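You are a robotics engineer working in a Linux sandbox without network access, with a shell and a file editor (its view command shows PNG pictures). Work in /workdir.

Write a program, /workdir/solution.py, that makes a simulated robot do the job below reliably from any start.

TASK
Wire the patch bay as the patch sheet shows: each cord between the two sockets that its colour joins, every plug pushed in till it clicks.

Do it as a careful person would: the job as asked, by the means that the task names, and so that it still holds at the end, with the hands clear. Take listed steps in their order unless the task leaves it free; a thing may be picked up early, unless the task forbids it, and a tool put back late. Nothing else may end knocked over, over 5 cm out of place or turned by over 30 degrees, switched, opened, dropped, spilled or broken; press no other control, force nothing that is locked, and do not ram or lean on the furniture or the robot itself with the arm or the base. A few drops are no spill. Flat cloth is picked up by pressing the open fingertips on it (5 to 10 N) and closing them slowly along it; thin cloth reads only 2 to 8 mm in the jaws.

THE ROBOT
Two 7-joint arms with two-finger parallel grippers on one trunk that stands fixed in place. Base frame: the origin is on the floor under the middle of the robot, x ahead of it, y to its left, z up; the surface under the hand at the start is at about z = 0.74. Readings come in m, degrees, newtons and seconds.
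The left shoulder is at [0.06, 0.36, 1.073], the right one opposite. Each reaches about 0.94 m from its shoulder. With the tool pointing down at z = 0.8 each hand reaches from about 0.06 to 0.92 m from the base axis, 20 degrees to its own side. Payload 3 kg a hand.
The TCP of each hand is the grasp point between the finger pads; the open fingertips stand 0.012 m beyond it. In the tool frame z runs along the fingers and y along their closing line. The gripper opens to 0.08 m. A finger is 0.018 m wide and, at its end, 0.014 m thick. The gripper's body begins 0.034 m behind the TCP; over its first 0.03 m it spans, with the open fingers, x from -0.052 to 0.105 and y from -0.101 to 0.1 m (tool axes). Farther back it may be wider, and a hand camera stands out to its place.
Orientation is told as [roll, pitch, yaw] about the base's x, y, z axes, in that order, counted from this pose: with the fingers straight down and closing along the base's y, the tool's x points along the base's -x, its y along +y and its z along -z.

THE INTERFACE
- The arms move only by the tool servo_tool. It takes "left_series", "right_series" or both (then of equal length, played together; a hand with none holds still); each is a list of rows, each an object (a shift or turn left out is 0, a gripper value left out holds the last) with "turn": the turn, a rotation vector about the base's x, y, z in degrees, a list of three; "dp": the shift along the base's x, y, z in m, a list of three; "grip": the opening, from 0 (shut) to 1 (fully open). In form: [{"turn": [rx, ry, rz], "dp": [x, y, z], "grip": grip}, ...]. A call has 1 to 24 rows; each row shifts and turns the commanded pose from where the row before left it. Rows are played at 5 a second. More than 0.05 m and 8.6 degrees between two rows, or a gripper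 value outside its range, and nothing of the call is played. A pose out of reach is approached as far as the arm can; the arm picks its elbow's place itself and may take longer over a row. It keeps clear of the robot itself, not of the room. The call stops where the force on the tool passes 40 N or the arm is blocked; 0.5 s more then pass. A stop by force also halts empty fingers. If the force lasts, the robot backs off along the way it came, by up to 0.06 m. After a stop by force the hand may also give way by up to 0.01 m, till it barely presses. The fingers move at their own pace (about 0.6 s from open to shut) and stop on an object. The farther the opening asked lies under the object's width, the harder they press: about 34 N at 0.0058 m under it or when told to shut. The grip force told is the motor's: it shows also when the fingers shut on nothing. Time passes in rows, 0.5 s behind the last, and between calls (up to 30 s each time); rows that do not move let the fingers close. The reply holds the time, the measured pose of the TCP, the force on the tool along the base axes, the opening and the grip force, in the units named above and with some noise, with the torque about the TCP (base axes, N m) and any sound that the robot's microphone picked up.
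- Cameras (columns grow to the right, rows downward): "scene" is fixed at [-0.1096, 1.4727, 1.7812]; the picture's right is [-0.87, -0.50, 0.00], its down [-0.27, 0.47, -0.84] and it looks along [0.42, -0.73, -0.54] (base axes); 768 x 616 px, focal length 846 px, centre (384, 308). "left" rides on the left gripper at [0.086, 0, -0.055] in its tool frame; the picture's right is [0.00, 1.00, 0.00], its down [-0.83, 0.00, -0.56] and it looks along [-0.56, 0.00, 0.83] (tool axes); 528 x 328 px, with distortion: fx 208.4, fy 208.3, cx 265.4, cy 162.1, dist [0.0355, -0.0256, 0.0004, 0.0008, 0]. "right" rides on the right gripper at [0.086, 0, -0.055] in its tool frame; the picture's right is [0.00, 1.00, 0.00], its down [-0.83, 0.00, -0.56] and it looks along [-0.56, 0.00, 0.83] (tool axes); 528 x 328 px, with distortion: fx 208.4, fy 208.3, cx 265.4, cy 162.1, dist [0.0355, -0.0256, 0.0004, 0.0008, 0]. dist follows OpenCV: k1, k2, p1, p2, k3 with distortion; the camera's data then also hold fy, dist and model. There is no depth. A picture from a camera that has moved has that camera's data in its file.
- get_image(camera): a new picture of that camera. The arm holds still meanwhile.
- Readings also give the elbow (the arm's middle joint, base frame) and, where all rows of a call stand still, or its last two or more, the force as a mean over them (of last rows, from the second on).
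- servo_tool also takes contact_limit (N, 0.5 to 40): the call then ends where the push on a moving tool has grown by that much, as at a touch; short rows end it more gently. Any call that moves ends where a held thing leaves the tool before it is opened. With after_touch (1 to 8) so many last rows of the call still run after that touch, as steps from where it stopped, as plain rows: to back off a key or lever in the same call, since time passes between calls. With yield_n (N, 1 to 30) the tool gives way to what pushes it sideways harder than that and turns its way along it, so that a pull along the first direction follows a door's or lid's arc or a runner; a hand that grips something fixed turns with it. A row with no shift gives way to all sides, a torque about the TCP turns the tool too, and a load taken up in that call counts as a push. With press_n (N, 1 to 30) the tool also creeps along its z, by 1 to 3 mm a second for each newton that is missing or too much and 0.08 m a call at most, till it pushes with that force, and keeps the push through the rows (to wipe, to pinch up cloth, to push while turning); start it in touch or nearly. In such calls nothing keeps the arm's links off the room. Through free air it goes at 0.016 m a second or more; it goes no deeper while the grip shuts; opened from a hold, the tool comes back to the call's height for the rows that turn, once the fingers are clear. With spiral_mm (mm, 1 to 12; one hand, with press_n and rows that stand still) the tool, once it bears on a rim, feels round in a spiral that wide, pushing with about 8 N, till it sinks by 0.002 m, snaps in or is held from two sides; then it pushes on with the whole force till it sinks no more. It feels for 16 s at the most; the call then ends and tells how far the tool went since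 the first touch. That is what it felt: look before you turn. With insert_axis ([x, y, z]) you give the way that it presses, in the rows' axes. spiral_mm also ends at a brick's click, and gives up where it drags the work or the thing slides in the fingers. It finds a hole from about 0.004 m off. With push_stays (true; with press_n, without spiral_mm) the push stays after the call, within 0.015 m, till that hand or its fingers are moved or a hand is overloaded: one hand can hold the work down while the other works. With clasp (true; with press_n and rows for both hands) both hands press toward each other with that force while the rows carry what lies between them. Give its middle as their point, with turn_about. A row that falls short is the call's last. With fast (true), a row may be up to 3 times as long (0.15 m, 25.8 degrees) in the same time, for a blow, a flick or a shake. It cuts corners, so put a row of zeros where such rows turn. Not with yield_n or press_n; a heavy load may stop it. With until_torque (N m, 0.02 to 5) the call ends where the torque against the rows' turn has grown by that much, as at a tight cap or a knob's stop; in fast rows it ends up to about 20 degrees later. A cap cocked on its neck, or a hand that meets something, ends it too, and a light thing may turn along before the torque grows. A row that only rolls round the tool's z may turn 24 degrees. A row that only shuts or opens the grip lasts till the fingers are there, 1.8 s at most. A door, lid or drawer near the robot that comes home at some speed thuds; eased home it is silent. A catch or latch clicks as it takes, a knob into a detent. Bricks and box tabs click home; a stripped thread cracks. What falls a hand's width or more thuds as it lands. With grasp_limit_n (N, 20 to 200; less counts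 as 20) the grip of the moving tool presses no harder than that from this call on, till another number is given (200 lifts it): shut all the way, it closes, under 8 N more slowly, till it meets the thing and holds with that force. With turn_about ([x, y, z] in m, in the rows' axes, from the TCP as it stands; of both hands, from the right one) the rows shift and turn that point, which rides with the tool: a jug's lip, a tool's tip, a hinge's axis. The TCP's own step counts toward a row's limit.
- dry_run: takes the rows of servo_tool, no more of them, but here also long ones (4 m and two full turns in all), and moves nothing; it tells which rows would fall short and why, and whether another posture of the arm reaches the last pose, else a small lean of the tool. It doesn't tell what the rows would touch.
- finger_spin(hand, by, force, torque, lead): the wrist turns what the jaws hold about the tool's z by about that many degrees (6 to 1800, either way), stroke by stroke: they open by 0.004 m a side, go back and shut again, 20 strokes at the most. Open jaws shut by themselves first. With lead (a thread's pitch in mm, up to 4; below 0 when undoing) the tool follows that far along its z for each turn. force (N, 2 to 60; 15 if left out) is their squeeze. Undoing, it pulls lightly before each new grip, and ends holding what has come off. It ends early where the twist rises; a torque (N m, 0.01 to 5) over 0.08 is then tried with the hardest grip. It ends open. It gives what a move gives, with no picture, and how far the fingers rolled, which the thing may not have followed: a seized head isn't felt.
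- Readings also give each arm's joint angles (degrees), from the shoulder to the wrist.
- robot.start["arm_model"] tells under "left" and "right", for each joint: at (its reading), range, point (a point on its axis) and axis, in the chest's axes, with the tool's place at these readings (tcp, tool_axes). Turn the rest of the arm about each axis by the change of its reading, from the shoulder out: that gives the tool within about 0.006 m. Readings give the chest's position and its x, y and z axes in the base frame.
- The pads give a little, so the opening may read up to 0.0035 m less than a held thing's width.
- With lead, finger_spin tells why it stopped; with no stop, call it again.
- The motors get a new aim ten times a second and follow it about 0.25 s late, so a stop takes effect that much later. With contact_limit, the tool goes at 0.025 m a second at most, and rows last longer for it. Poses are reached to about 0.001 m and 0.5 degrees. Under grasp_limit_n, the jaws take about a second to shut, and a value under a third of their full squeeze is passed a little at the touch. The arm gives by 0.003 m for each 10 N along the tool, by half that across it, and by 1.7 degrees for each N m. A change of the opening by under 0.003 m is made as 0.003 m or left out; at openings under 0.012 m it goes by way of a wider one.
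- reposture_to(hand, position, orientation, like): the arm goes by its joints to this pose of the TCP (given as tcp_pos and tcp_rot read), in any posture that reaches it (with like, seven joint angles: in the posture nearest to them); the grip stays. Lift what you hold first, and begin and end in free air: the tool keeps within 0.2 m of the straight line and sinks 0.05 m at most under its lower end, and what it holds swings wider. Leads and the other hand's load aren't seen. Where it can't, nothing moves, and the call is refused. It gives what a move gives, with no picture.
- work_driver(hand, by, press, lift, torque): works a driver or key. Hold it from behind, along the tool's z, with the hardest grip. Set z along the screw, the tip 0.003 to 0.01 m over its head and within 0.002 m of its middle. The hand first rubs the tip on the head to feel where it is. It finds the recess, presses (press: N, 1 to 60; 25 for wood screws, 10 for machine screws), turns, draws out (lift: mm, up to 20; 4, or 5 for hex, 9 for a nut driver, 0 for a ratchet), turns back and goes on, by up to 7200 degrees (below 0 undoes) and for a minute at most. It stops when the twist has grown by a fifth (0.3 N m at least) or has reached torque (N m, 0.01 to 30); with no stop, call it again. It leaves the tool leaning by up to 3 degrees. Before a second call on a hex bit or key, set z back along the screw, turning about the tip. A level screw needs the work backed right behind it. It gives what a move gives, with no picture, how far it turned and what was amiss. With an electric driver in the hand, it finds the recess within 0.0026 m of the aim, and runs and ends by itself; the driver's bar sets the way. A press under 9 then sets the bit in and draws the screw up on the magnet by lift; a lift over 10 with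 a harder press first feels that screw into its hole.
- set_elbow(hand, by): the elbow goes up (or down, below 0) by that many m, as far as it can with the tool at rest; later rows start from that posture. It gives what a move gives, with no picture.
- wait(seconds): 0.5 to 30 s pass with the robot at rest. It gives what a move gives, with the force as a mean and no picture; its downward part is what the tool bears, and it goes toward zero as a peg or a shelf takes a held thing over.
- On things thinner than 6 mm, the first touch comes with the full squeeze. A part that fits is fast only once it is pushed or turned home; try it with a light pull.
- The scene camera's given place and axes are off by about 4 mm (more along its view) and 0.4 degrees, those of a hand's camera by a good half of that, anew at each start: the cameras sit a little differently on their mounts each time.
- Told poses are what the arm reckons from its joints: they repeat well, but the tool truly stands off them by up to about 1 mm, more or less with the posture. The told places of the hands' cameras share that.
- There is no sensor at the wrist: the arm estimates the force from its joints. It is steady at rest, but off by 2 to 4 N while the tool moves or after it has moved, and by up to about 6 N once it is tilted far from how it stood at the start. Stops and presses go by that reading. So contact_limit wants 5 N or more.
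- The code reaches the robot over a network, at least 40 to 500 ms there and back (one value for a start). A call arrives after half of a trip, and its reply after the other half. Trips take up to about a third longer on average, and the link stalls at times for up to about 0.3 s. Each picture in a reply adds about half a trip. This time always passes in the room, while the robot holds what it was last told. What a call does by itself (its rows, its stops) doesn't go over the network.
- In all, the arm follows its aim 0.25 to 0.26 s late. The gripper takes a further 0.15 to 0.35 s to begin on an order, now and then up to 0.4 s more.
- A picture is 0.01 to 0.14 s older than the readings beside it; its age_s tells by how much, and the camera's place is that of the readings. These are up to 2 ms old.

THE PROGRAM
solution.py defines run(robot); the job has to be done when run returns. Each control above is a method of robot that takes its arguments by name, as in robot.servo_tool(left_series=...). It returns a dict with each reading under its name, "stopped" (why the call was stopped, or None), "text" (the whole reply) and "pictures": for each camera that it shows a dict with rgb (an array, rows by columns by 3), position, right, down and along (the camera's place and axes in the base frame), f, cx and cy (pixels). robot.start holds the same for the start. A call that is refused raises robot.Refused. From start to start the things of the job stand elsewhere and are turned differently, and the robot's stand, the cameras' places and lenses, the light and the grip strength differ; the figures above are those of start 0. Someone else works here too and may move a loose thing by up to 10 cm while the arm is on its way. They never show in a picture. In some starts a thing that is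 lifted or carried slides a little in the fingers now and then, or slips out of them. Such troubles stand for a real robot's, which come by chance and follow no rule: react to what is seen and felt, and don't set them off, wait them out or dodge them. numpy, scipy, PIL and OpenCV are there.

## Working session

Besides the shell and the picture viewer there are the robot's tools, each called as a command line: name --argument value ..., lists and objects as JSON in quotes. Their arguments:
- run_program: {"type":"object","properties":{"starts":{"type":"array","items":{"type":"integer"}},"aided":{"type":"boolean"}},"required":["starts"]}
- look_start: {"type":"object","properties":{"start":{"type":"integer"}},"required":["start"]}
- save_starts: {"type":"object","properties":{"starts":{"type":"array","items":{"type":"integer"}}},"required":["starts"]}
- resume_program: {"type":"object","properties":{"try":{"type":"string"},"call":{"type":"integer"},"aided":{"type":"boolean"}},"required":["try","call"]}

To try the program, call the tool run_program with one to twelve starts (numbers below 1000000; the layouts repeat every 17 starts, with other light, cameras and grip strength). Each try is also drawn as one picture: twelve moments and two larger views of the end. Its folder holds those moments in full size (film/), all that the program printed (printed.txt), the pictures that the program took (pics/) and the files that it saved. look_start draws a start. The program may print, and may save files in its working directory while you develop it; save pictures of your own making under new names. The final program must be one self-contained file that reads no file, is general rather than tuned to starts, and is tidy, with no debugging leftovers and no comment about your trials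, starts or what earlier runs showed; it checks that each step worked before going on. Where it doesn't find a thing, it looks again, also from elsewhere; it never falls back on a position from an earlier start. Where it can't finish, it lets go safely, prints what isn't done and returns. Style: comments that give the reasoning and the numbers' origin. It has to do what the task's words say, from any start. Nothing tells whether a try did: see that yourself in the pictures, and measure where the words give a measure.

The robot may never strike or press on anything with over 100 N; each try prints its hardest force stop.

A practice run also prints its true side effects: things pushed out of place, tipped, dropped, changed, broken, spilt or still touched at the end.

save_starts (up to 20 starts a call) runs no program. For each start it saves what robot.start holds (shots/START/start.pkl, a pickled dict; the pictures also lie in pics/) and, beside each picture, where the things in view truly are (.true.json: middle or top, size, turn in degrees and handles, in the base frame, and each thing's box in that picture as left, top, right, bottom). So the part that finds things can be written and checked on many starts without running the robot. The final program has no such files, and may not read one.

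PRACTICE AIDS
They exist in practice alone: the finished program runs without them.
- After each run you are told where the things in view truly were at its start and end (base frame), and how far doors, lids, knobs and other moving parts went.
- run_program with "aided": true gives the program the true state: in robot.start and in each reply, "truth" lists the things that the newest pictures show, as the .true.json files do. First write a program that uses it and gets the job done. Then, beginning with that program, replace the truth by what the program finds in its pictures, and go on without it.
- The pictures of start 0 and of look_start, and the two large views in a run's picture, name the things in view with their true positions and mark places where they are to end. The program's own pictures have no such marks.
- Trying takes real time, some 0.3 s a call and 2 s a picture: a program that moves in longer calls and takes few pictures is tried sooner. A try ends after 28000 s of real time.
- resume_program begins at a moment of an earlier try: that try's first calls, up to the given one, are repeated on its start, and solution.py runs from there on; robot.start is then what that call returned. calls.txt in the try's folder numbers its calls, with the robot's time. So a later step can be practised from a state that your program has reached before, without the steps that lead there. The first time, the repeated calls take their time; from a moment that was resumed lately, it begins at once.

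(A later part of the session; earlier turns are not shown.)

```bash
cd /workdir && cat src/40_plug.py src/50_arm.py
```

```text
# ---------------------------------------------------------------------------
# Plugs
# ---------------------------------------------------------------------------

# Places along a plug, from the middle of its barrel towards the tip.
TIP, RING, SHOULDER, HEEL, TAIL = 0.045, 0.0356, 0.016, -0.016, -0.028       # RING is the pin's black insulator
PIN_LENGTH, SEATED_HEIGHT = TIP - SHOULDER, SHOULDER - TAIL
BARREL, PIN = 0.007, 0.0032                   # radii
LYING = TABLE + BARREL                        # height of a plug's axis when it lies flat
TABLE_EXTENT = ((0.28, 1.0), (-0.85, 0.85))   # where plugs are looked for


class Plug:
    def __init__(self, colour, middle, pin, score=1.0):
        self.colour, self.middle, self.pin, self.score = colour, np.asarray(middle, float), unit(pin), score

    def at(self, along):
        return self.middle + np.multiply.outer(along, self.pin)


def table_brightness(view, grey, bare):
    """The table's grey round each pixel: a median over 0.07 m, which plugs and cords don't sway but shadows do."""
    size = 2 * int(np.clip(0.035 * view.focal[0] / (view.place[2] - TABLE), 15, 60)) + 1
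    chequer = np.indices(grey.shape).sum(0) % 2 * 255         # as many lows as highs leave a median as it is
    median = cv2.medianBlur(np.where(bare, np.clip(grey * 128, 0, 255), chequer).astype(np.uint8), size) / 128
    enough = cv2.blur(bare.astype(np.float32), (size, size)) > 0.15
    return np.where(enough, np.clip(median, 0.45, 2), 1).astype(np.float32)


def add_evidence(view, bay, sheet):
    """Give the view a map for each colour: +1 on that colour, -1 off it, 0 where the picture can't tell."""
    rgb = balanced(view)
    shares = colour_shares(rgb)
    coloured = np.minimum(sum(shares[colour] for colour in HUES), 1)
    _, y, z = np.moveaxis(view.on_plane(sheet, 0), 2, 0)
    known = (view.free > 0) & ~((np.abs(y) < SHEET_HALF_WIDTH + 0.005) & (z > SHEET_SPAN[0]) & (z < SHEET_SPAN[1]))
    top = np.abs(view.on_plane(bay, 2)[..., :2])
    case = (top < BAY_HALF + 0.002).all(2)
    # The label strips and the sockets' rings are as light as a white plug.
    printed = case & ((np.abs(top[..., 0] - np.mean(LABEL_BAND)) < np.ptp(LABEL_BAND) / 2 + 0.002)
                      | (np.hypot(top[..., 0] - ROW_GAP / 2, top[..., 1] % PITCH - PITCH / 2) < 0.009))
    view.grey = rgb.mean(2)
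    table = table_brightness(view, view.grey, known & ~case & (coloured < 0.2) & (view.grey > 0.45))
    # White is 1.6 times as light as the table on top, and about 1.2 times towards its flanks.
    shares["white"] = np.clip((view.grey / table - 1.05) / 0.3, 0, 1) * shares["grey"]
    view.evidence = {}
    for colour in COLOURS:
        share = shares[colour]
        covered = np.clip(coloured - (share if colour in HUES else 0), 0, 1)      # another cord may lie on top
        signed = (2 * share - 1 + covered) * (known if colour in HUES else known & ~printed)
        view.evidence[colour] = cv2.GaussianBlur(np.clip(signed, -1, 1).astype(np.float32), (0, 0), 0.6)
    view.coloured, view.known = coloured, known.astype(np.float32)


WHITE_LIFT = 0.0035
# The outline of barrel and cone as (place along the plug, radius).
FLANK = np.array([(s, BARREL) for s in np.linspace(0.014, -0.014, 7)]
                 + [(-0.0185, 0.0052), (-0.022, 0.0043), (-0.0255, 0.0035)])


def outline_score(views, colour, middles, pins):
    """How well plugs at these poses match the pictures: about 0.8 for a plug, 0.35 for bare cord."""
    total = weight = 0
    along, radius = FLANK.T
    shown = middles
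    if colour == "white":         # only its lit upper side stands out from the table
        shown, radius = middles + WHITE_LIFT * (UP - pins[:, 2:] * pins), radius * 0.92
    for view in views:
        sight = shown - view.place
        distance = np.linalg.norm(sight, axis=1, keepdims=True)
        sight = sight / distance
        end_on = (sight * pins).sum(1, keepdims=True)
        across = unit(np.cross(pins, sight))
        ahead = unit(pins - end_on * sight)                       # the pin's direction in the picture
        rim = np.cross(across, pins) * -np.sign(end_on)           # the side of the shoulder that shows foremost
        margin = np.maximum(1.3 * distance / view.focal[0], 0.001)
        axis = shown[:, None] + along[:, None] * pins[:, None]
        inside, outside = [axis[:, ::2]], []
        for side in (1, -1):
            inside.append(axis + side * (radius - margin)[..., None] * across[:, None])
            outside.append(axis + side * (radius + margin)[..., None] * across[:, None])
            for spread in (0.7, 0.8, 0.9):
                edge = shown + SHOULDER * pins + radius[0] * (side * spread * across + np.sqrt(1 - spread ** 2) * rim)
                inside.append((edge - margin * ahead - side * 0.5 * margin * across)[:, None])
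                outside.append((edge + margin * ahead)[:, None])
        inside, outside = np.concatenate(inside, 1), np.concatenate(outside, 1)
        values = view.look_up(view.evidence[colour], np.concatenate([inside, outside], 1))
        count = inside.shape[1]
        nearness = 1 / distance.mean()                            # a nearer picture tells more
        total = total + nearness * (values[:, :count].mean(1) - values[:, count:].mean(1)) / 2
        weight += nearness
    slope = np.abs(pins[:, 2])
    lowest = np.minimum(middles[:, 2] - SHOULDER * slope - BARREL * np.sqrt(1 - np.minimum(slope, 1) ** 2),
                        middles[:, 2] + TIP * pins[:, 2])
    return total / weight - 30 * np.maximum(TABLE - 0.001 - lowest, 0)


def pin_score(views, plug):
    """0 to 1: a bare metal pin stands out ahead of the barrel, and ends at the tip."""
    scores = []
    for view in views:
        across = unit(np.cross(plug.pin, plug.middle - view.place))
        axis = plug.at(np.r_[np.linspace(0.021, 0.033, 5), 0.041, np.linspace(0.051, 0.057, 3)])
        strip = axis[:, None] + np.array([-6, -2, -1, 0, 1, 2, 6])[:, None] * 0.001 * across
        if view.look_up(view.known, axis).mean() < 0.7:
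            continue
        grey = view.look_up(view.grey, strip)
        contrast = np.minimum(*[np.abs(grey[:, 1:-1] - grey[:, [k]]).max(1) for k in (0, -1)])
        metal = np.clip(contrast / 0.25 - 0.3, 0, 1) * (1 - view.look_up(view.coloured, axis))
        scores.append(metal[:6].mean() * (1 - 0.7 * metal[6:].min()))
    return np.mean(scores) if scores else 0.5


def climb(score, start, spread, samples=160):
    """The best parameters near `start`: sample round the estimate, move to the best eighth, and narrow in."""
    random = np.random.default_rng(0)
    mean, spread = np.array(start, float), np.diag(spread)
    for _ in range(8):
        trials = mean + random.standard_normal((samples, len(mean))) @ spread
        best = trials[np.argsort(-score(trials))[:20]]
        steps, mean = best - (mean + best.mean(0)) / 2, best.mean(0)
        spread = np.linalg.cholesky(steps.T @ steps / len(best) * 1.2 + 1e-14 * np.eye(len(mean))).T
    return mean


def refine(views, plug, shift, tilt, level=False):
    """The best pose nearby; with `level` the plug keeps its height and slope."""
    def score(poses):
        return outline_score(views, plug.colour, poses[:, :3], unit(poses[:, 3:]))

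    pose = climb(score, np.r_[plug.middle, plug.pin], np.outer([shift, tilt], [1, 1, not level]).ravel())
    return Plug(plug.colour, pose[:3], pose[3:], score(pose[None])[0])


def settle(views, plug):
    """The refined pose. A plug on the table lies flat, or on its shoulder and tip if the cord lifts its tail;
    where one of these fits as well as the free pose, it is taken, since it is known much better."""
    plug = refine(views, plug, 0.003, 0.2)
    if plug.middle[2] < LYING + 0.007 and abs(plug.pin[2]) < 0.35:
        resting = max((refine(views, Plug(plug.colour, [*plug.middle[:2], LYING + SHOULDER * dip],
                                          unit(plug.pin * [1, 1, 0]) - dip * UP), 0.002, 0.05, level=True)
                       for dip in (0, 0.16)), key=lambda p: p.score + 0.1 * p.pin[2])
        if resting.score > plug.score - 0.025:
            return resting
    return plug


def barrel_seeds(views, colour):
    """Points where the colour is too thick for a cord in one picture and also shows in the others."""
    soft = [cv2.GaussianBlur(view.evidence[colour], (0, 0), 1.5) for view in views]
    heights = np.arange(LYING, TABLE + 0.2, 0.002)
    seeds = []
    for view, image in zip(views, soft):
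        thickness = cv2.distanceTransform((view.evidence[colour] > 0).astype(np.uint8), cv2.DIST_L2, 5)
        thickness = cv2.GaussianBlur(thickness, (0, 0), 1.5)
        peaks = np.argwhere((thickness == ndimage.maximum_filter(thickness, 9)) & (thickness > 1.5))
        for v, u in peaks[np.argsort(-thickness[tuple(peaks.T)])][:40]:
            points = np.array([view.at_height([u, v], z) for z in heights])
            radius = thickness[v, u] * ((points - view.place) @ view.axes[2]) / view.focal[0]
            fits = (radius > 0.003) & (radius < 0.011) & (points[:, 2] < view.place[2] - 0.05)
            for axis, (low, high) in enumerate(TABLE_EXTENT):
                fits &= (points[:, axis] > low) & (points[:, axis] < high)
            support = sum(other.look_up(values, points) for other, values in zip(views, soft) if other is not view)
            support = np.where(fits, support - 2 * (heights - LYING), -9)
            if support.max() > 0.3:
                seeds.append((support.max() + 200 * radius[support.argmax()], points[support.argmax()]))
    kept = []
    for _, point in sorted(seeds, key=lambda seed: -seed[0]):
        if all(np.linalg.norm(point - other) > 0.014 for other in kept):
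            kept.append(point)
    return kept[:8]


def sphere(count):
    z = np.linspace(-1, 1, count)
    angle = np.arange(count) * np.pi * (3 - np.sqrt(5))
    return np.c_[np.sqrt(1 - z * z) * np.cos(angle), np.sqrt(1 - z * z) * np.sin(angle), z]


def showing(views, colour, point):
    """The views in which a plug at this point would be in sight."""
    around = point + 0.015 * sphere(12)
    return [view for view in views if np.abs(view.look_up(view.evidence[colour], around)).mean() > 0.35]


def find_plugs(views, colour):
    """The plugs of a colour that at least two of the views show, the best match first."""
    directions = sphere(400)
    plugs = []
    for seed in barrel_seeds(views, colour):
        seen = showing(views, colour, seed)
        if len(seen) < 2 or any(np.linalg.norm(p.at([0.008, -0.008, -0.02]) - seed, axis=1).min() < 0.009 for p in plugs):
            continue
        pins = np.tile(directions, (3, 1))
        middles = seed + np.repeat([-0.006, 0, 0.006], len(directions))[:, None] * pins
        best = outline_score(seen, colour, middles, pins).argmax()
        first = settle(seen, Plug(colour, middles[best], pins[best]))
        # Barrel and cone are nearly alike end for end, so the other way round gets its own try.
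        both = [first, settle(seen, Plug(colour, first.at(-0.004), -first.pin))]
        for plug in both:
            plug.debug = plug.score, pin_score(seen, plug)
            plug.score += 0.3 * (pin_score(seen, plug) - 1)
        plug = max(both, key=lambda p: p.score)
        if plug.score > 0.3:
            plugs.append(plug)
    plugs.sort(key=lambda p: -p.score)
    return [p for i, p in enumerate(plugs) if all(np.linalg.norm(p.middle - q.middle) > 0.012 for q in plugs[:i])]


def off_axis(points, plug):
    """Distance of points from the plug's axis, between its tail and its tip."""
    along = np.clip((points - plug.middle) @ plug.pin, TAIL, TIP)
    return np.linalg.norm(points - plug.at(along), axis=1)


def follow_cord(views, plug):
    """The first 0.11 m of a plug's cord, step by step from the tail in the direction where the pictures show it."""
    soft = [cv2.GaussianBlur(view.evidence[plug.colour], (0, 0), 1.2) for view in views]
    bends = 0.1 * grid(*[np.arange(-4, 5)] * 3).reshape(-1, 3)
    points, onward = [plug.at(TAIL)], -plug.pin
    for _ in range(14):
        ways = unit(onward + bends)
        seen = sum(view.look_up(image, points[-1] + 0.008 * ways) for view, image in zip(views, soft))
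        best = ways[(seen - 0.5 * (bends ** 2).sum(1)).argmax()]
        points.append(points[-1] + 0.008 * best)
        onward = unit(onward + best)
    return np.array(points)


def trace_cords(first, second):
    """{colour: points in space, about 5 mm apart}: each pixel is put at the lowest height where both views agree."""
    heights = TABLE + np.arange(0, 0.27, 0.002)
    cords = {}
    for colour in COLOURS:
        pixels = np.argwhere(first.evidence[colour][::2, ::2] > 0.3)[:, ::-1] * 2
        if len(pixels) == 0:
            continue
        pixels = pixels[::1 + len(pixels) // 1500]
        rays = first.rays(pixels)
        rays = rays[rays[:, 2] < -0.4]
        points = first.place + rays[:, None] * ((heights - first.place[2]) / rays[:, 2:])[..., None]
        agree = second.look_up(second.evidence[colour], points) > 0.2
        begun = np.cumsum(agree, 1) > 0
        run = agree & (np.cumsum(begun & ~agree, 1) == 0)
        found = (run.sum(1) > 0) & (run.sum(1) < 25)          # a long run: the cord lies along the baseline
        points = (points * run[..., None]).sum(1)[found] / run.sum(1)[found, None]
        for axis, (low, high) in enumerate(TABLE_EXTENT):
            points = points[(points[:, axis] > low) & (points[:, axis] < high)]
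        cords[colour] = points[np.unique(np.round(points / 0.005), axis=0, return_index=True)[1]]
    return cords


class PinWatch:
    """A plug in the hand stays at the same pixels of that hand's camera for as long as it doesn't slip."""

    ALONG, ASIDE = np.arange(0, 0.052, 0.00025), np.arange(-0.007, 0.0071, 0.0005)

    def __init__(self, view, plug):
        self.colour = plug.colour
        self.strip = view.project(plug.at(self.ALONG)[:, None] + self.ASIDE[:, None] * view.tool[:, 1])
        self.first = self.marks(view, np.abs(self.ASIDE) < 0.005)

    def marks(self, view, columns):
        """(ring's place along the plug, its place aside, shoulder's place along), or None if the ring is hidden."""
        light = np.log(sample(view.rgb, self.strip) + 8)
        grey = ndimage.uniform_filter(light.max(2), (3, 5))
        # The ring is 0.002 m long, and darker than the metal 0.0025 m to either side of it.
        dip = (np.minimum(np.roll(grey, 10, 0), np.roll(grey, -10, 0)) - grey) * columns
        dip *= (np.abs(self.ALONG - RING) < 0.011)[:, None]
        if dip.max() < 0.25:
            return None
        labels, _ = ndimage.label(dip > 0.5 * dip.max())
        row, column = ndimage.center_of_mass(dip, labels, labels.flat[dip.argmax()])
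        ring = np.interp(row, np.arange(len(self.ALONG)), self.ALONG)
        line = light[:, max(round(column) - 4, 0):round(column) + 5].mean(1)
        edge = np.linalg.norm(ndimage.gaussian_filter1d(line - line.mean(1, keepdims=True), 3, 0, order=1), axis=1)
        edge *= np.abs(self.ALONG - ring + RING - SHOULDER) < 0.007
        # A white barrel has no hue to tell it from the pin.
        shoulder = self.ALONG[edge.argmax()] if self.colour in HUES else ring - RING + SHOULDER
        return np.array([ring, np.interp(column, np.arange(len(self.ASIDE)), self.ASIDE), shoulder])

    def change(self, view):
        """How far each of the marks has moved since the first picture, or None if they are hidden."""
        marks = self.marks(view, np.abs(self.ASIDE - self.first[1]) < 0.002)
        return None if marks is None else marks - self.first


# ---------------------------------------------------------------------------
# What the arm can reach, and what the hand would touch
# ---------------------------------------------------------------------------

REST = np.array([0.0, -10.0, 0.0, 135.0, 0.0, 55.0, 0.0])    # joint angles with the hand ahead of its shoulder


class Arm:
    """The arm's joints, worked for many poses at once."""

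    def __init__(self, start, hand):
        model, chest = start["arm_model"][hand], np.array(start["chest axes"])
        self.zero = np.array(model["at"])
        self.low, self.high = np.array(model["range"]).T
        self.points = start["chest position"] + np.array(model["point"]) @ chest
        self.joint_axes = unit(np.array(model["axis"]) @ chest)
        self.tcp, self.tool = tool_pose(start, hand)
        _, _, tcp, tool = self.forward(REST[None])
        self.rest_pose = as_pose(hand, tcp[0], tool[0])

    def forward(self, joints):
        rotation, offset = np.tile(np.eye(3), (len(joints), 1, 1)), np.zeros((len(joints), 3))
        points, axes = [], []
        for point, axis, angle in zip(self.points, self.joint_axes, np.radians(joints - self.zero).T):
            points.append(rotation @ point + offset)
            axes.append(rotation @ axis)
            rotation = rotation @ Rotation.from_rotvec(angle[:, None] * axis).as_matrix()
            offset = points[-1] - rotation @ point
        return np.stack(points, 1), np.stack(axes, 1), rotation @ self.tcp + offset, rotation @ self.tool

    def postures(self, poses):
        """Follow a straight way from rest to each pose. Returns joint angles, their places and the miss in m."""
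        joints = np.tile(REST, (len(poses), 1))
        for share in np.r_[np.linspace(0, 1, 13)[1:], np.ones(8)]:
            goal = self.rest_pose + share * (poses - self.rest_pose)
            points, axes, tcp, tool = self.forward(joints)
            twist = Rotation.from_matrix(tool_axes(goal[:, 3:]) @ tool.transpose(0, 2, 1)).as_rotvec()
            error = np.c_[goal[:, :3] - tcp, 0.3 * twist]        # a radian counts as 0.3 m
            jacobian = np.concatenate([np.cross(axes, tcp[:, None] - points), 0.3 * axes], 2)
            inverse = jacobian @ np.linalg.inv(jacobian.transpose(0, 2, 1) @ jacobian + 4e-4 * np.eye(6))
            pull = 0.1 * np.radians(REST - joints) * (share < 1)
            rest = error - np.einsum("nj,nji->ni", pull, jacobian)
            step = np.degrees(pull + np.einsum("nji,ni->nj", inverse, rest))
            joints = np.clip(joints + np.clip(step, -20, 20), self.low, self.high)
        return joints, points, np.linalg.norm(error, axis=1)

    def strain(self, poses):
        """0 for an easy pose, growing near the joints' limits, infinite where out of reach."""
        joints, points, miss = self.postures(poses)
        margin = np.minimum(joints - self.low, self.high - joints)
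        margin[:, 3] = np.minimum(margin[:, 3], joints[:, 3] - 35)        # the elbow is straight at 27 degrees
        cost = (np.maximum(1 - margin / 25, 0) ** 2).sum(1) * 4 + (joints[:, 4] / 100) ** 2
        return np.where((miss < 0.003) & (points[:, 4, 2] > BAY_TOP + 0.085), cost, np.inf)    # the wrist's bulk


def box(x, y, z, tilt=0):
    """A part of the hand from its extents in the tool frame; each has its mirror image in y."""
    low, high = np.array([x, y, z]).T
    return (low + high) / 2, (high - low) / 2, turn([0, 1, 0], tilt)


def hand_boxes(opening):
    """The fingertips first. From the data sheet, and from touching the table at several tilts."""
    gap = opening / 2
    return [box((-0.009, 0.009), (gap, gap + 0.0145), (-0.008, 0.012)),
            box((-0.0095, 0.0095), (gap + 0.005, gap + 0.021), (-0.018, -0.008)),
            box((-0.0105, 0.0105), (gap + 0.008, gap + 0.027), (-0.036, -0.018)),
            box((-0.02, 0.02), (0, 0.102), (-0.1, -0.034)),                       # body
            box((-0.052, 0), (0, 0.035), (-0.1, -0.045)),                         # the block opposite the camera
            box((0.081, 0.105), (0, 0.013), (-0.078, -0.053), tilt=-34),          # camera
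            box((0, 0.09), (0, 0.013), (-0.11, -0.075)),                          # its bracket
            box((-0.046, 0.046), (0, 0.046), (-0.26, -0.1))]                      # wrist


def in_tool(poses, points):
    """Coordinates of every point in the tool frame of every pose."""
    return ((points - poses[:, None, :3]) @ tool_axes(poses[:, 3:])).astype(np.float32)


def distances(local, boxes):
    """Distance of tool-frame points from the nearest of the boxes."""
    local = np.stack([local[..., 0], np.abs(local[..., 1]), local[..., 2]], -1)
    nearest = np.full(local.shape[:-1], np.inf, np.float32)
    for middle, half, axes in boxes:
        beyond = np.abs((local - middle.astype(np.float32)) @ axes.astype(np.float32)) - half.astype(np.float32)
        np.maximum(beyond, 0, out=beyond)
        np.minimum(nearest, np.einsum("...i,...i", beyond, beyond), out=nearest)
    return np.sqrt(nearest)


def lowest_point(poses, boxes):
    corners = np.concatenate([middle + (grid(*[(-1, 1)] * 3).reshape(-1, 3) * half) @ axes.T
                              for middle, half, axes in boxes])
    corners = np.r_[corners, corners * [1, -1, 1]]
    return poses[:, 2] + (tool_axes(poses[:, 3:])[:, 2] @ corners.T).min(1)


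def arch(first, second):
    """Points 0.01 m apart on a cord between two seated plugs: it stands up as half an ellipse, 0.16 m high."""
    angles = np.linspace(0, np.pi, 37)[:, None]
    return (first + second) / 2 + np.cos(angles) * (first - second) / 2 + (SEATED_HEIGHT + 0.16 * np.sin(angles)) * UP


class Room:
    """Rigid things that the hand must keep off, and loose ones that it had better not brush."""

    def __init__(self, bay, sheet, seated, loose=(), cords=()):
        case = grid(np.linspace(-1, 1, 14), np.linspace(-1, 1, 38), [0]).reshape(-1, 3) * [*BAY_HALF, 0]
        rim = case[(np.abs(case[:, :2]) > BAY_HALF - 1e-4).any(1)]
        face = grid([0], np.linspace(-1, 1, 22) * SHEET_HALF_WIDTH, np.linspace(*SHEET_SPAN, 16)).reshape(-1, 3)
        brackets = [(x, y * (BAY_HALF[1] + 0.01), -0.04) for x in (-0.012, 0.012) for y in (1, -1)]
        gland = [(BAY_HALF[0] + x, -0.135, -0.025) for x in (0.01, 0.03)]         # where the bay's own cable leaves
        parts = [(bay.world(np.r_[case, rim - 0.015 * UP, rim - 0.03 * UP]), 0), (sheet.world(face), 0.012),
                 (bay.world(brackets), 0.012), (bay.world(gland), 0.018)]
        parts += [(bay.socket(s) + np.outer(np.arange(0.005, SEATED_HEIGHT + 0.002, 0.008), UP), BARREL) for s in seated]
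        self.rigid = np.concatenate([points for points, _ in parts])
        self.radii = np.concatenate([np.full(len(points), radius) for points, radius in parts])
        self.arches = np.concatenate([np.zeros((0, 3))] + [arch(bay.socket(a), bay.socket(b)) for a, b in
                                                           itertools.combinations(seated, 2) if seated[a] == seated[b]])
        self.loose, self.cords = loose, dict(cords)

    def clearance(self, poses, opening):
        """Least distance of the hand from anything rigid; the fingertips may go down to the table."""
        boxes = hand_boxes(opening)
        near = np.linalg.norm(self.rigid - poses[:, :3].mean(0), axis=1) < 0.3 + np.ptp(poses[:, :3], axis=0).max()
        gaps = distances(in_tool(poses, self.rigid[near]), boxes) - self.radii[near]
        return np.minimum(gaps.min(1, initial=1), lowest_point(poses, boxes[1:]) - TABLE)

    def brushing(self, poses, opening, besides=None):
        """A cost for the cords and loose plugs that the hand would push aside."""
        boxes = hand_boxes(opening)
        # An arch gives way easily at its top, less so just over a plug.
        depth = np.maximum(1 - distances(in_tool(poses, self.arches), boxes) / 0.01, 0)
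        cost = depth @ (0.015 / (self.arches[:, 2] - BAY_TOP - SEATED_HEIGHT + 0.02))
        soft = np.concatenate([np.zeros((0, 3)), *self.cords.values()])
        soft = soft[np.linalg.norm(soft - poses[:, :3].mean(0), axis=1) < 0.25]
        if besides:
            soft = soft[off_axis(soft, besides) > 0.012]
        cost += 0.3 * np.sqrt((distances(in_tool(poses, soft), boxes) < 0.003).sum(1))
        for plug in self.loose:
            if not besides or np.linalg.norm(plug.middle - besides.middle) > 0.008:
                gaps = distances(in_tool(poses, plug.at(np.linspace(HEEL, TIP, 9))), boxes)
                cost += np.maximum(np.r_[[BARREL] * 5, [PIN] * 4] + 0.002 - gaps, 0).max(1) / 0.002
        return cost
```

run_program --starts '[0,3,11,13]' --aided true

```text
start 0: the program ran to its end; ended at 483 s after 243 calls; force stops 0; side effects: pb white b is still touched; picture: runs/014_start0/film.png
truly, at the start (base frame, m): green patch cord middle [0.548, 0.263, 0.744]; green cord plug middle [0.44, 0.234, 0.747], turned 58.0 degrees; green cord plug middle [0.463, 0.269, 0.747], turned 63.0 degrees; red patch cord middle [0.63, 0.46, 0.743]; red cord plug middle [0.514, 0.408, 0.747], turned -76.0 degrees; red cord plug middle [0.503, 0.448, 0.747], turned 105.0 degrees; white patch cord middle [0.813, 0.55, 0.743]; white cord plug middle [0.686, 0.532, 0.747], turned 90.0 degrees; white cord plug middle [0.687, 0.574, 0.747], turned -92.0 degrees; blue patch cord middle [0.606, -0.113, 0.744]; blue cord plug middle [0.493, -0.139, 0.747], turned -68.0 degrees; blue cord plug middle [0.477, -0.101, 0.747], turned 113.0 degrees; orange patch cord middle [0.604, -0.218, 0.743]; orange cord plug middle [0.487, -0.268, 0.747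], turned -77.0 degrees; orange cord plug middle [0.477, -0.228, 0.747], turned 104.0 degrees; yellow patch cord middle [0.585, -0.418, 0.743]
truly, at the end (base frame, m): green patch cord middle [0.708, 0.044, 0.84]; green cord plug middle [0.688, 0.122, 0.796], turned -129.0 degrees; green cord plug middle [0.632, 0.036, 0.796], turned 158.0 degrees; red patch cord middle [0.63, 0.46, 0.743]; red cord plug middle [0.514, 0.408, 0.747], turned -76.0 degrees; red cord plug middle [0.503, 0.448, 0.747], turned 105.0 degrees; white patch cord middle [0.471, 0.085, 1.001]; white cord plug middle [0.455, 0.082, 0.785], turned 76.0 degrees; white cord plug middle [0.461, 0.167, 1.156], turned -39.0 degrees; blue patch cord middle [0.614, 0.128, 0.887]; blue cord plug middle [0.632, 0.208, 0.796], turned -89.0 degrees; blue cord plug middle [0.688, 0.078, 0.796], turned 173.0 degrees; orange patch cord middle [0.604, -0.218, 0.743]; orange cord plug middle [0.487, -0.268, 0.747], turned -77.0 degrees; orange cord plug middle [0.477, -0.228, 0.747], turned 104.0 degrees; yellow patch cord middle [0.585, -0.418, 0.743]
aborted

start 3: the program ran to its end; ended at 248 s after 146 calls; force stops 0; side effects: pb green b is still touched; pb green cord is still touched; picture: runs/014_start3/film.png
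truly, at the start (base frame, m): green patch cord middle [0.703, 0.161, 0.744]; green cord plug middle [0.579, 0.139, 0.747], turned -114.0 degrees; green cord plug middle [0.596, 0.178, 0.747], turned -114.0 degrees; red patch cord middle [0.69, 0.292, 0.743]; red cord plug middle [0.575, 0.237, 0.747], turned -74.0 degrees; red cord plug middle [0.563, 0.277, 0.747], turned 107.0 degrees; white patch cord middle [0.654, 0.388, 0.743]; white cord plug middle [0.528, 0.364, 0.747], turned 92.0 degrees; white cord plug middle [0.527, 0.406, 0.747], turned -89.0 degrees; blue patch cord middle [0.632, -0.269, 0.743]; blue cord plug middle [0.523, -0.301, 0.747], turned -63.0 degrees; blue cord plug middle [0.504, -0.264, 0.747], turned 117.0 degrees; orange patch cord middle [0.768, -0.425, 0.743]; orange cord plug middle [0.64, -0.419, 0.747], turned -102.0 degrees; orange cord plug middle [0.649, -0.378, 0.747], turned 79.0 degrees; yellow patch cord middle [0.657, -0.422, 0.744]
truly, at the end (base frame, m): green patch cord middle [0.591, 0.02, 1.006]; green cord plug middle [0.583, 0.009, 0.8], turned 112.0 degrees; green cord plug middle [0.561, 0.09, 1.156], turned -142.0 degrees; red patch cord middle [0.69, 0.292, 0.743]; red cord plug middle [0.575, 0.237, 0.747], turned -74.0 degrees; red cord plug middle [0.563, 0.277, 0.747], turned 107.0 degrees; blue patch cord middle [0.632, -0.269, 0.743]; blue cord plug middle [0.523, -0.301, 0.747], turned -63.0 degrees; blue cord plug middle [0.504, -0.264, 0.747], turned 117.0 degrees; orange patch cord middle [0.768, -0.425, 0.743]; orange cord plug middle [0.64, -0.419, 0.747], turned -102.0 degrees; orange cord plug middle [0.649, -0.378, 0.747], turned 79.0 degrees; yellow patch cord middle [0.657, -0.422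, 0.744]; yellow cord plug middle [0.531, -0.399, 0.747], turned 71.0 degrees; yellow cord plug middle [0.545, -0.36, 0.747], turned 71.0 degrees
aborted

start 11: the program ran to its end; ended at 350 s after 162 calls; force stops 0; side effects: pb blue a is still touched; pb blue b is still touched; picture: runs/014_start11/film.png
truly, at the start (base frame, m): green patch cord middle [0.702, 0.227, 0.743]; green cord plug middle [0.578, 0.195, 0.747], turned 96.0 degrees; green cord plug middle [0.575, 0.237, 0.747], turned -86.0 degrees; red patch cord middle [0.594, 0.305, 0.743]; red cord plug middle [0.478, 0.251, 0.747], turned -75.0 degrees; red cord plug middle [0.467, 0.291, 0.747], turned 106.0 degrees; white patch cord middle [0.639, 0.447, 0.743]; white cord plug middle [0.522, 0.395, 0.747], turned 105.0 degrees; white cord plug middle [0.512, 0.436, 0.747], turned -76.0 degrees; blue patch cord middle [0.56, -0.325, 0.743]; blue cord plug middle [0.431, -0.311, 0.747], turned -120.0 degrees; blue cord plug middle [0.452, -0.274, 0.747], turned 61.0 degrees; orange patch cord middle [0.628, -0.379, 0.743]; orange cord plug middle [0.502, -0.401, 0.747], turned -90.0 degrees; orange cord plug middle [0.502, -0.359, 0.747], turned 91.0 degrees; yellow patch cord middle [0.513, -0.433, 0.743]
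truly, at the end (base frame, m): green patch cord middle [0.652, -0.062, 0.819]; green cord plug middle [0.582, -0.114, 0.796], turned 62.0 degrees; green cord plug middle [0.638, -0.029, 0.796], turned -139.0 degrees; red patch cord middle [0.594, 0.305, 0.743]; red cord plug middle [0.467, 0.291, 0.747], turned 106.0 degrees; white patch cord middle [0.639, 0.447, 0.743]; white cord plug middle [0.522, 0.395, 0.747], turned 105.0 degrees; white cord plug middle [0.512, 0.436, 0.747], turned -76.0 degrees; blue patch cord middle [0.569, 0.019, 0.908]; blue cord plug middle [0.639, -0.072, 0.803], turned 117.0 degrees; blue cord plug middle [0.446, 0.039, 0.921], turned -98.0 degrees; orange patch cord middle [0.628, -0.379, 0.743]; orange cord plug middle [0.502, -0.401, 0.747], turned -90.0 degrees; orange cord plug middle [0.502, -0.359, 0.747], turned 91.0 degrees; yellow patch cord middle [0.513, -0.433, 0.743]; yellow cord plug middle [0.391, -0.469, 0.747], turned -80.0 degrees
aborted

start 13: the program ran to its end; ended at 385 s after 214 calls; force stops 0; side effects: pb blue b is still touched; picture: runs/014_start13/film.png
truly, at the start (base frame, m): green patch cord middle [0.509, 0.328, 0.743]; green cord plug middle [0.396, 0.284, 0.747], turned 93.0 degrees; green cord plug middle [0.41, 0.324, 0.747], turned 72.0 degrees; red patch cord middle [0.753, 0.504, 0.743]; red cord plug middle [0.626, 0.486, 0.747], turned -92.0 degrees; red cord plug middle [0.627, 0.528, 0.747], turned 89.0 degrees; white patch cord middle [0.681, 0.6, 0.743]; white cord plug middle [0.554, 0.586, 0.747], turned 87.0 degrees; white cord plug middle [0.557, 0.628, 0.747], turned -94.0 degrees; blue patch cord middle [0.609, -0.092, 0.746]; blue cord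 plug middle [0.491, -0.063, 0.747], turned -105.0 degrees; blue cord plug middle [0.5, -0.022, 0.747], turned -110.0 degrees; orange patch cord middle [0.544, -0.114, 0.744]; orange cord plug middle [0.434, -0.176, 0.747], turned 82.0 degrees; orange cord plug middle [0.419, -0.141, 0.747], turned 112.0 degrees; yellow patch cord middle [0.486, -0.191, 0.745]
truly, at the end (base frame, m): green patch cord middle [0.601, 0.085, 0.899]; green cord plug middle [0.638, 0.172, 0.796], turned -133.0 degrees; green cord plug middle [0.582, 0.085, 0.796], turned 141.0 degrees; red patch cord middle [0.753, 0.504, 0.743]; red cord plug middle [0.626, 0.486, 0.747], turned -92.0 degrees; red cord plug middle [0.627, 0.528, 0.747], turned 89.0 degrees; white patch cord middle [0.681, 0.6, 0.743]; white cord plug middle [0.554, 0.586, 0.747], turned 87.0 degrees; white cord plug middle [0.557, 0.628, 0.747], turned -94.0 degrees; blue patch cord middle [0.447, 0.037, 0.996]; blue cord plug middle [0.44, 0.043, 0.785], turned 158.0 degrees; blue cord plug middle [0.46, -0.042, 1.155], turned -148.0 degrees; orange patch cord middle [0.544, -0.114, 0.744]; orange cord plug middle [0.434, -0.176, 0.747], turned 87.0 degrees; orange cord plug middle [0.419, -0.141, 0.747], turned 111.0 degrees; yellow patch cord middle [0.486, -0.191, 0.744]
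aborted
```

```bash
cd /workdir && cat dev/n.sh; for s in 0 3; do echo == $s; bash dev/n.sh 014_start$s; done
```

```text
#!/bin/bash
# n.sh run [from] [count]: condensed notes
grep -v "stop/sound.*force on the tool changed" /workdir/runs/$1*/notes.txt | sed -E 's/stopped in row [0-9]+ \((left|right) hand\): //; s/the force on the tool changed by as much as was asked; the commanded pose now lies on the row.s line, as far along as the tool got/TOUCH/; s/it sank and bears again, or is held from two sides; the commanded pose is now the measured one/SANK/; s/; the commanded pose is now the measured one//; s/(0\.[0-9]{3})[0-9]/\1/g; s/ -?0\.000/ 0/g; s/\b0\.([0-9])/.\1/g; s/true-mine mm //' | awk -v a=${2:-0} '{n=substr($1,2)+0; if (n>=a) print}' | grep -vE "${4:-XXXX}" | head -${3:-60} | cut -c1-230
== 0
#30 t47 pick green (([.448 .229 .747], 147, .868), ([.471 .264 .747], 147, .866)) left -33.3 44 .028 2.64
#32 t51 close left .835 [-.001 0 0] .036
#36 t56 grip .013 [.888 .525 .500]
#36 t56   true grasped [.800 .100 0] 90 90
#42 t72   is [.037 .021 .003] 27
#44 t75   is [.037 .021 .003] 27
#44 t75 hanging (([.038 .027 .010], [.023 -.369 -.928], .659))
#44 t75   true far [.900 1.3 2.0] 27 22
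#44 t75 take right [202.9 29.8 6.8] 15 2.97
#47 t84   true beside [-7.2 -18.7 -3.8] 23 22
#49 t85   true round [.300 -2.8 -2.8] 26 22
#51 t88 grip .013
#52 t88   true taken [.200 -.400 -3.7] 9 8
#55 t93 plan green (0, 3) left -128 44 False .978
#60 t100 pin [-.016 .090 -.250]
#60 t100   true hover [1.2 -.600 .600] 1 0
#61 t103 peck 0 .012 (2.1, -2.1, 4.7)
#62 t114 press 22 SANK [.000 0 -.012 .600 1.2 -.300] snap
#66 t124 plan green (1, 5) right 172 -36 False .663
#72 t130 pin None
#72 t130   true hover [-.200 -.500 -4.0] 3 0
#73 t132 peck 0 .029 (-1.1, -.8, -.3)
#75 t135 peck .004 .026 (-1.4, .8, .5)
#79 t140 peck -.004 .012 (.8, .6, 6.4)
#80 t150 press 22 SANK [-.000 -.001 -.002 -1.1 -1.6 -2.0] None
#81 t158 press 28 SANK [-.000 0 0 -.400 .100 -.900] None
#82 t166 press 30 SANK [.000 0 -.009 0 .500 .700] snap
#90 t181 pick blue (([.486 -.097 .747], 203, .816), ([.501 -.136 .747], 203, .793)) right 22.5 70 .028 8.1
#92 t185 close right .74 [.000 0 0] .374
#96 t189 grip .013 [.255 .443 -.750]
#96 t189   true grasped [1.8 .700 0] 90 90
#102 t205   is [.023 -.004 -.018] 12
#104 t208   is [.023 -.004 -.018] 12
#104 t208 hanging (([.024 -.004 -.008], [-.143 .120 -.982], .732))
#104 t208   true far [1.2 .600 -1.1] 12 11
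#104 t208 take left [-207.9 25.5 -.991] 1.46 .968
#107 t215   true beside [1.2 .800 1.0] 12 11
#109 t217   true round [-.500 4.2 9.4] 11 11
#112 t220 grip .013
#113 t220   true taken [1.8 -.400 5.9] 13 11
#128 t253   is [-.039 -.001 -.015] 20
#130 t255   is [-.039 -.001 -.015] 20
#130 t255 hanging (([-.037 -.003 -.006], [.004 .330 -.943], .671))
#130 t255   true far [1.3 1.0 1.2] 20 19
#130 t255 take right [-75.6 54.8 6.2] 0 1.23
#134 t265   true beside [1.3 -1.4 -.300] 20 19
#136 t266   true round [1.3 -1.4 -.300] 20 19
#138 t269 grip .013
#139 t269   true taken [3.6 .300 2.0] 23 19
#142 t274 plan blue (0, 4) right -52.5 -36 False 1.76
#147 t282 pin None
#147 t282   true hover [3.1 .700 2.4] 5 0
#148 t284 peck 0 .032 (.2, .5, -.4)
#152 t289 peck .004 .021 (1.4, -.7, -1.8)
#153 t294 press 9 SANK [-.000 .001 -.005 .200 -.200 -.500] None
#154 t302 press 22 SANK [-.000 0 -.012 .900 1.3 .100] snap
#159 t313 plan blue (1, 1) left -165 -36 False 1.16
#165 t318 pin None
#165 t318   true hover [1.6 .200 5.4] 2 0
#166 t320 peck 0 .030 (2.4, .6, 1.7)
== 3
#29 t45 pick green (([.588 .135 .747], 155, .872), ([.605 .173 .747], 156, .857)) left -24.4 110 .028 7.83
#31 t50 close left .789 [-.001 0 0] .016
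#36 t55 grip .013 [-5.8 -.171 -8.5]
#36 t55   true grasped [1.7 -.900 0] 90 90
#42 t71   is [.010 -.002 -.006] 28
#44 t74   is [.010 -.002 -.006] 28
#44 t74 hanging (([.013 -.002 .002], [-.456 -.117 -.882], .72))
#44 t74   true far [1.1 -.500 -.300] 28 28
#44 t74 take right [199.0 8.0 -2.7] 0 .098
#47 t80   true beside [1.1 -.300 1.2] 28 28
#49 t82   true round [-6.8 -3.8 16.4] 30 28
#51 t85 grip 0
#54 t86 PRINT Trying again: the green plug slipped out of the right hand.
#65 t110   is [.009 -.002 -.008] 28
#67 t112   is [.008 -.002 -.008] 28
#67 t112 hanging (([.012 -.002 0], [-.454 -.134 -.880], .724))
#67 t112   true far [1.9 .600 -.500] 28 28
#67 t112 take right [199.4 7.7 -1.7] 0 .091
#70 t120   true beside [1.9 -.500 .400] 28 28
#72 t122   true round [-6.9 -2.3 16.9] 30 28
#74 t124 grip 0
#77 t126 PRINT Trying again: the green plug slipped out of the right hand.
#87 t150   is [.009 -.001 -.010] 28
#89 t152   is [.009 -.001 -.010] 28
#89 t152 hanging (([.013 0 -.001], [-.455 -.143 -.878], .731))
#89 t152   true far [1.9 .400 -.200] 28 29
#89 t152 take right [199.5 7.5 -1.2] 0 .091
#93 t160   true beside [1.9 -.100 .600] 28 29
#95 t162   true round [-7.8 -2.7 20.6] 29 29
#97 t164 grip 0
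#100 t166 PRINT Trying again: the green plug slipped out of the right hand.
#111 t191   is [.008 -.001 -.010] 28
#113 t193   is [.008 -.001 -.010] 28
#113 t193 hanging (([.011 -.001 -.001], [-.449 -.119 -.885], .709))
#113 t193   true far [1.1 -.400 -.300] 28 28
#113 t193 take right [199.1 8.4 -2.4] 0 .104
#116 t201   true beside [1.1 -.200 1.1] 28 28
#118 t202   true round [-6.1 -2.1 14.9] 30 28
#120 t205 grip 0
#123 t206 PRINT Trying again: the green plug slipped out of the right hand.
#134 t231   is [.007 -.002 -.011] 28
#136 t234   is [.007 -.002 -.011] 28
#136 t234 hanging (([.012 -.001 -.002], [-.454 -.166 -.874], .722))
#136 t234   true far [2.0 .800 -.400] 28 29
#136 t234 take right [200.0 7.0 .045] 0 .091
#139 t241   true beside [2.0 -.500 .200] 28 29
#141 t244   true round [-8.9 -3.2 22.1] 28 29
#143 t247 grip 0
#146 t248 PRINT Trying again: the green plug slipped out of the right hand.
#146 t248 real 454 s
```

```bash
cd /workdir && for s in 11 13; do echo == $s; bash dev/n.sh 014_start$s; done; cat dev/lv.py
```

```text
== 11
#30 t48 pick green (([.584 .237 .747], 185, .769), ([.587 .195 .747], 185, .725)) left 4.98 40.5 .028 5.16
#32 t52 close left .802 [-.000 0 0] .096
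#36 t56 grip .013 [.937 -.501 0]
#36 t56   true grasped [.600 -.500 0] 90 90
#42 t73   is [-.007 .005 -.022] 3
#44 t76   is [-.007 .005 -.023] 3
#44 t76 hanging (([-.008 .004 -.012], [-.036 .043 -.998], .79))
#44 t76   true far [2.5 -1.4 -.200] 3 3
#44 t76 take right [190.5 34.4 -3.5] 0 1.71
#48 t85   true beside [2.5 -.300 1.4] 3 3
#50 t87   true round [2.5 -.300 1.4] 3 3
#52 t90 grip .013
#53 t90   true taken [1.3 -.800 1.4] 4 3
#56 t94 plan green (0, 3) left -128 40.6 False .943
#61 t102 pin [-.169 -.185 0]
#61 t102   true hover [1.2 .200 -.100] 1 0
#62 t106 peck 0 .012 (-.3, 1.3, 7.2)
#63 t115 press 22 SANK [.001 .001 -.012 1.1 -1.3 -.700] snap
#67 t124 plan green (1, 5) right 165 -36 False 1.02
#71 t129 pin None
#71 t129   true hover [1.8 .200 1.5] 1 0
#72 t132 peck 0 .012 (-5.9, 1, 7.4)
#73 t143 press 22 SANK [-.002 0 -.012 -1.1 1.8 -1.4] snap
#82 t163 pick blue (([.459 -.278 .747], 150, .827), ([.438 -.315 .747], 151, .818)) right -29.3 44 .028 7.94
#84 t168 close right .783 [-.000 0 0] .033
#86 t172 down [.000 0 .004 -.049 -.400 .200]
#86 t172 PRINT Trying again: the fingers met something on their way to the blue plug.
#95 t184 pick blue (([.438 -.315 .747], 151, .834), ([.458 -.279 .747], 151, .82)) left -29.4 90 .028 8.83
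#99 t194 close left .743 [.000 0 0] .631
#103 t199 grip .013 [-2.0 -.085 -3.0]
#103 t199   true grasped [1.1 .200 0] 90 90
#110 t218   is [.004 -.001 -.023] 13
#112 t220   is [.004 0 -.023] 13
#112 t220 hanging (([.005 -.001 -.012], [-.245 -.024 -.969], .759))
#112 t220   true far [1.9 -.400 -2.0] 13 14
#112 t220 take right [-77.9 38.6 -8.6] 7.29 1.33
#116 t231   true beside [1.9 1.9 .400] 13 14
#118 t232   true round [1.9 1.9 .400] 13 14
#120 t236 grip .013
#121 t236   true taken [.900 1.1 .800] 7 7
#135 t267   is [.004 -.020 -.019] 13
#137 t271   is [.004 -.020 -.020] 14
#137 t271 hanging (([.004 -.018 -.011], [.080 -.211 -.974], .682))
#137 t271   true far [.700 -.100 -.300] 14 13
#137 t271 take left [-183.1 42.3 14.8] 0 2.69
#140 t279   true beside [.700 .300 -.200] 14 13
#142 t281   true round [.700 .300 -.200] 14 13
#144 t284 grip .013
#145 t284   true taken [-.000 .100 -.600] 13 13
#148 t288 plan blue (0, 4) right -52.5 -36 False 1.55
#155 t298 pin None
#155 t298   true hover [1.1 -.700 1.4] 2 0
#156 t300 peck 0 .029 (-1.7, -1.2, 2.1)
#158 t304 peck .004 .017 (-1.4, .5, -1.5)
#159 t312 press 9 SANK [-.001 .002 -.006 .300 .300 -.200] None
#160 t330 press 22 None [-.000 -.002 -.002 .300 .500 1.5] None
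#161 t344 press 28 SANK [.002 .002 -.001 -.100 3.1 -5.6] None
#162 t350 press 30 SANK [-.000 0 -.002 1.7 .800 1.9] None
#162 t350 PRINT Trying again: the blue plug did not click.
#162 t350 real 747 s
== 13
#29 t44 pick green (([.406 .280 .747], 160, .866), ([.420 .320 .747], 160, .863)) left -19.8 44 .028 2.63
#31 t48 close left .819 [-.001 0 0] .083
#35 t52 grip .013 [.580 .016 0]
#35 t52   true grasped [1.2 -1.0 0] 90 90
#41 t69   is [.032 .017 -.007] 21
#43 t71   is [.031 .018 -.008] 20
#43 t71 hanging (([.032 .017 .002], [-.068 -.395 -.915], .63))
#43 t71   true far [1.6 -.600 -5.1] 20 24
#43 t71 take right [201.6 24.3 6.3] 15 2.82
#46 t78   true beside [-2.4 -16.4 .100] 18 24
#48 t80   true round [-2.8 -7.6 12.3] 19 24
#51 t83 grip .013
#52 t83   true taken [1.5 -.300 3.7] 12 13
#55 t87 plan green (0, 3) left -120 44.2 False 1.7
#60 t95 pin [-.208 .104 -.250]
#60 t95   true hover [1.3 .400 -1.0] 0 0
#61 t98 peck 0 .013 (.1, .7, 8)
#62 t107 press 22 SANK [.000 .002 -.011 -.100 .200 1.9] snap
#66 t116 plan green (1, 5) right 172 -36 False .65
#71 t120 pin None
#71 t120   true hover [1.4 -.300 3.5] 1 0
#72 t122 peck 0 .030 (.4, 1.8, 3)
#76 t127 peck .004 .013 (-1.2, 3.2, 7.9)
#77 t131 press 22 SANK [-.000 0 -.012 -.700 2.8 -1.7] snap
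#85 t146 pick blue (([.509 -.026 .747], 160, .764), ([.500 -.066 .747], 165, .727)) left -14.6 110 .028 11.1
#90 t159 close left .667 [-.000 .001 0] .898
#94 t163 grip .013 [-6.1 .030 -8.2]
#94 t163   true grasped [1.3 -.600 0] 90 90
#100 t180   is [.001 -.003 -.020] 12
#102 t183   is [.001 -.003 -.020] 12
#102 t183 hanging (([-.000 -.005 -.009], [.201 .021 -.979], .723))
#102 t183   true far [2.3 .400 -1.0] 12 12
#102 t183 take right [-64.7 32.9 13.7] 0 1.6
#107 t194   true beside [2.3 .500 1.1] 12 12
#109 t195   true round [2.3 .500 1.1] 12 12
#111 t198 grip 0
#112 t198   true taken [6.0 18.6 13.9] 14 12
#114 t199 PRINT Trying again: the blue plug slipped out of the right hand.
#124 t220   is [.000 -.001 -.021] 13
#126 t223   is [.001 -.001 -.021] 13
#126 t223 hanging (([-.001 -.003 -.011], [.213 .023 -.976], .725))
#126 t223   true far [1.8 .100 -1.7] 13 12
#126 t223 take right [-64.3 32.7 14.5] 0 1.72
#130 t232   true beside [1.8 1.3 1.2] 13 12
#132 t234   true round [1.8 1.3 1.2] 13 12
#135 t238 grip 0
#138 t239 PRINT Trying again: the blue plug slipped out of the right hand.
#148 t261   is [-.000 -.001 -.021] 12
#150 t264   is [-.000 -.001 -.021] 12
#150 t264 hanging (([-.002 -.003 -.011], [.199 .021 -.979], .726))
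#150 t264   true far [1.8 .300 -.700] 12 12
#150 t264 take right [-64.8 33.0 13.5] 0 1.59
#155 t274   true beside [1.8 .300 .800] 12 12
#158 t277   true round [2.2 0 13.5] 11 12
#160 t280 grip .010
#161 t280   true taken [3.9 -1.1 11.4] 8 12
#166 t287   stop/sound the held thing left the tool None
#167 t288   stop/sound None thud
#172 t301 PRINT Trying again: the blue plug slipped out of the right hand.
#181 t318 pick blue (([.424 -.025 .747], 205, .805), ([.427 .218 .747], 101, .659)) right 25.3 70 .028 8.1
# lv.py run i,j,k|a-b cols [scale]
from data import *
L=Log(sys.argv[1]); idx=[]
for t in sys.argv[2].split(','):
    idx+=L.pics(*map(int,t.split('-'))) if '-' in t else [min(L.pics(),key=lambda i:abs(i-int(t)+0.1))]
k=float(sys.argv[4]) if len(sys.argv)>4 else 1; ims=[]
for i in idx:
    c,p=L.pic(i); im=p['rgb']
    if c=='scene':
        q=(np.array([float(os.environ.get("X",0.62)),L.reading(i)['left_tcp_pos'][1]*0+float(os.environ.get('Y',0)),float(os.environ.get("Z",0.85))])-p['position']); u=p['cx']+p['f']*q@p['right']/(q@p['along']); v=p['cy']+p['f']*q@p['down']/(q@p['along'])
        z=p['f']/(q@p['along'])*0.75/528
        im=cv2.warpAffine(im,np.array([[z,0,u-264*z],[0,z,v-164*z]]),(528,328),flags=cv2.WARP_INVERSE_MAP|cv2.INTER_CUBIC)
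    im=np.clip(im*(135/np.percentile(im,60)),0,255).astype(np.uint8) if np.percentile(im,60)<110 and np.percentile(im,60)>60 else im
    im=cv2.resize(im,None,fx=k,fy=k,interpolation=cv2.INTER_CUBIC if k>1 else cv2.INTER_AREA)
    cv2.putText(im,f"{i} {c} {L.tags.get(i,{}).get('tag','')}",(5,18),0,0.6,(255,255,0),2); ims.append(im)
save('m',tile(ims,int(sys.argv[3])))
```

```bash
cd /workdir && python dev/lv.py 014_start3 42,44,47,49,52 3 && cp v/m.png v/m1.png; X=0.5 Y=0.05 Z=0.95 python dev/lv.py 014_start13 100,102,107,109,112,113,155,158,161 3; ls v | head -30
```

```text
a.png
m.png
m1.png
scene0.png
scene1.png
scene2.png
```

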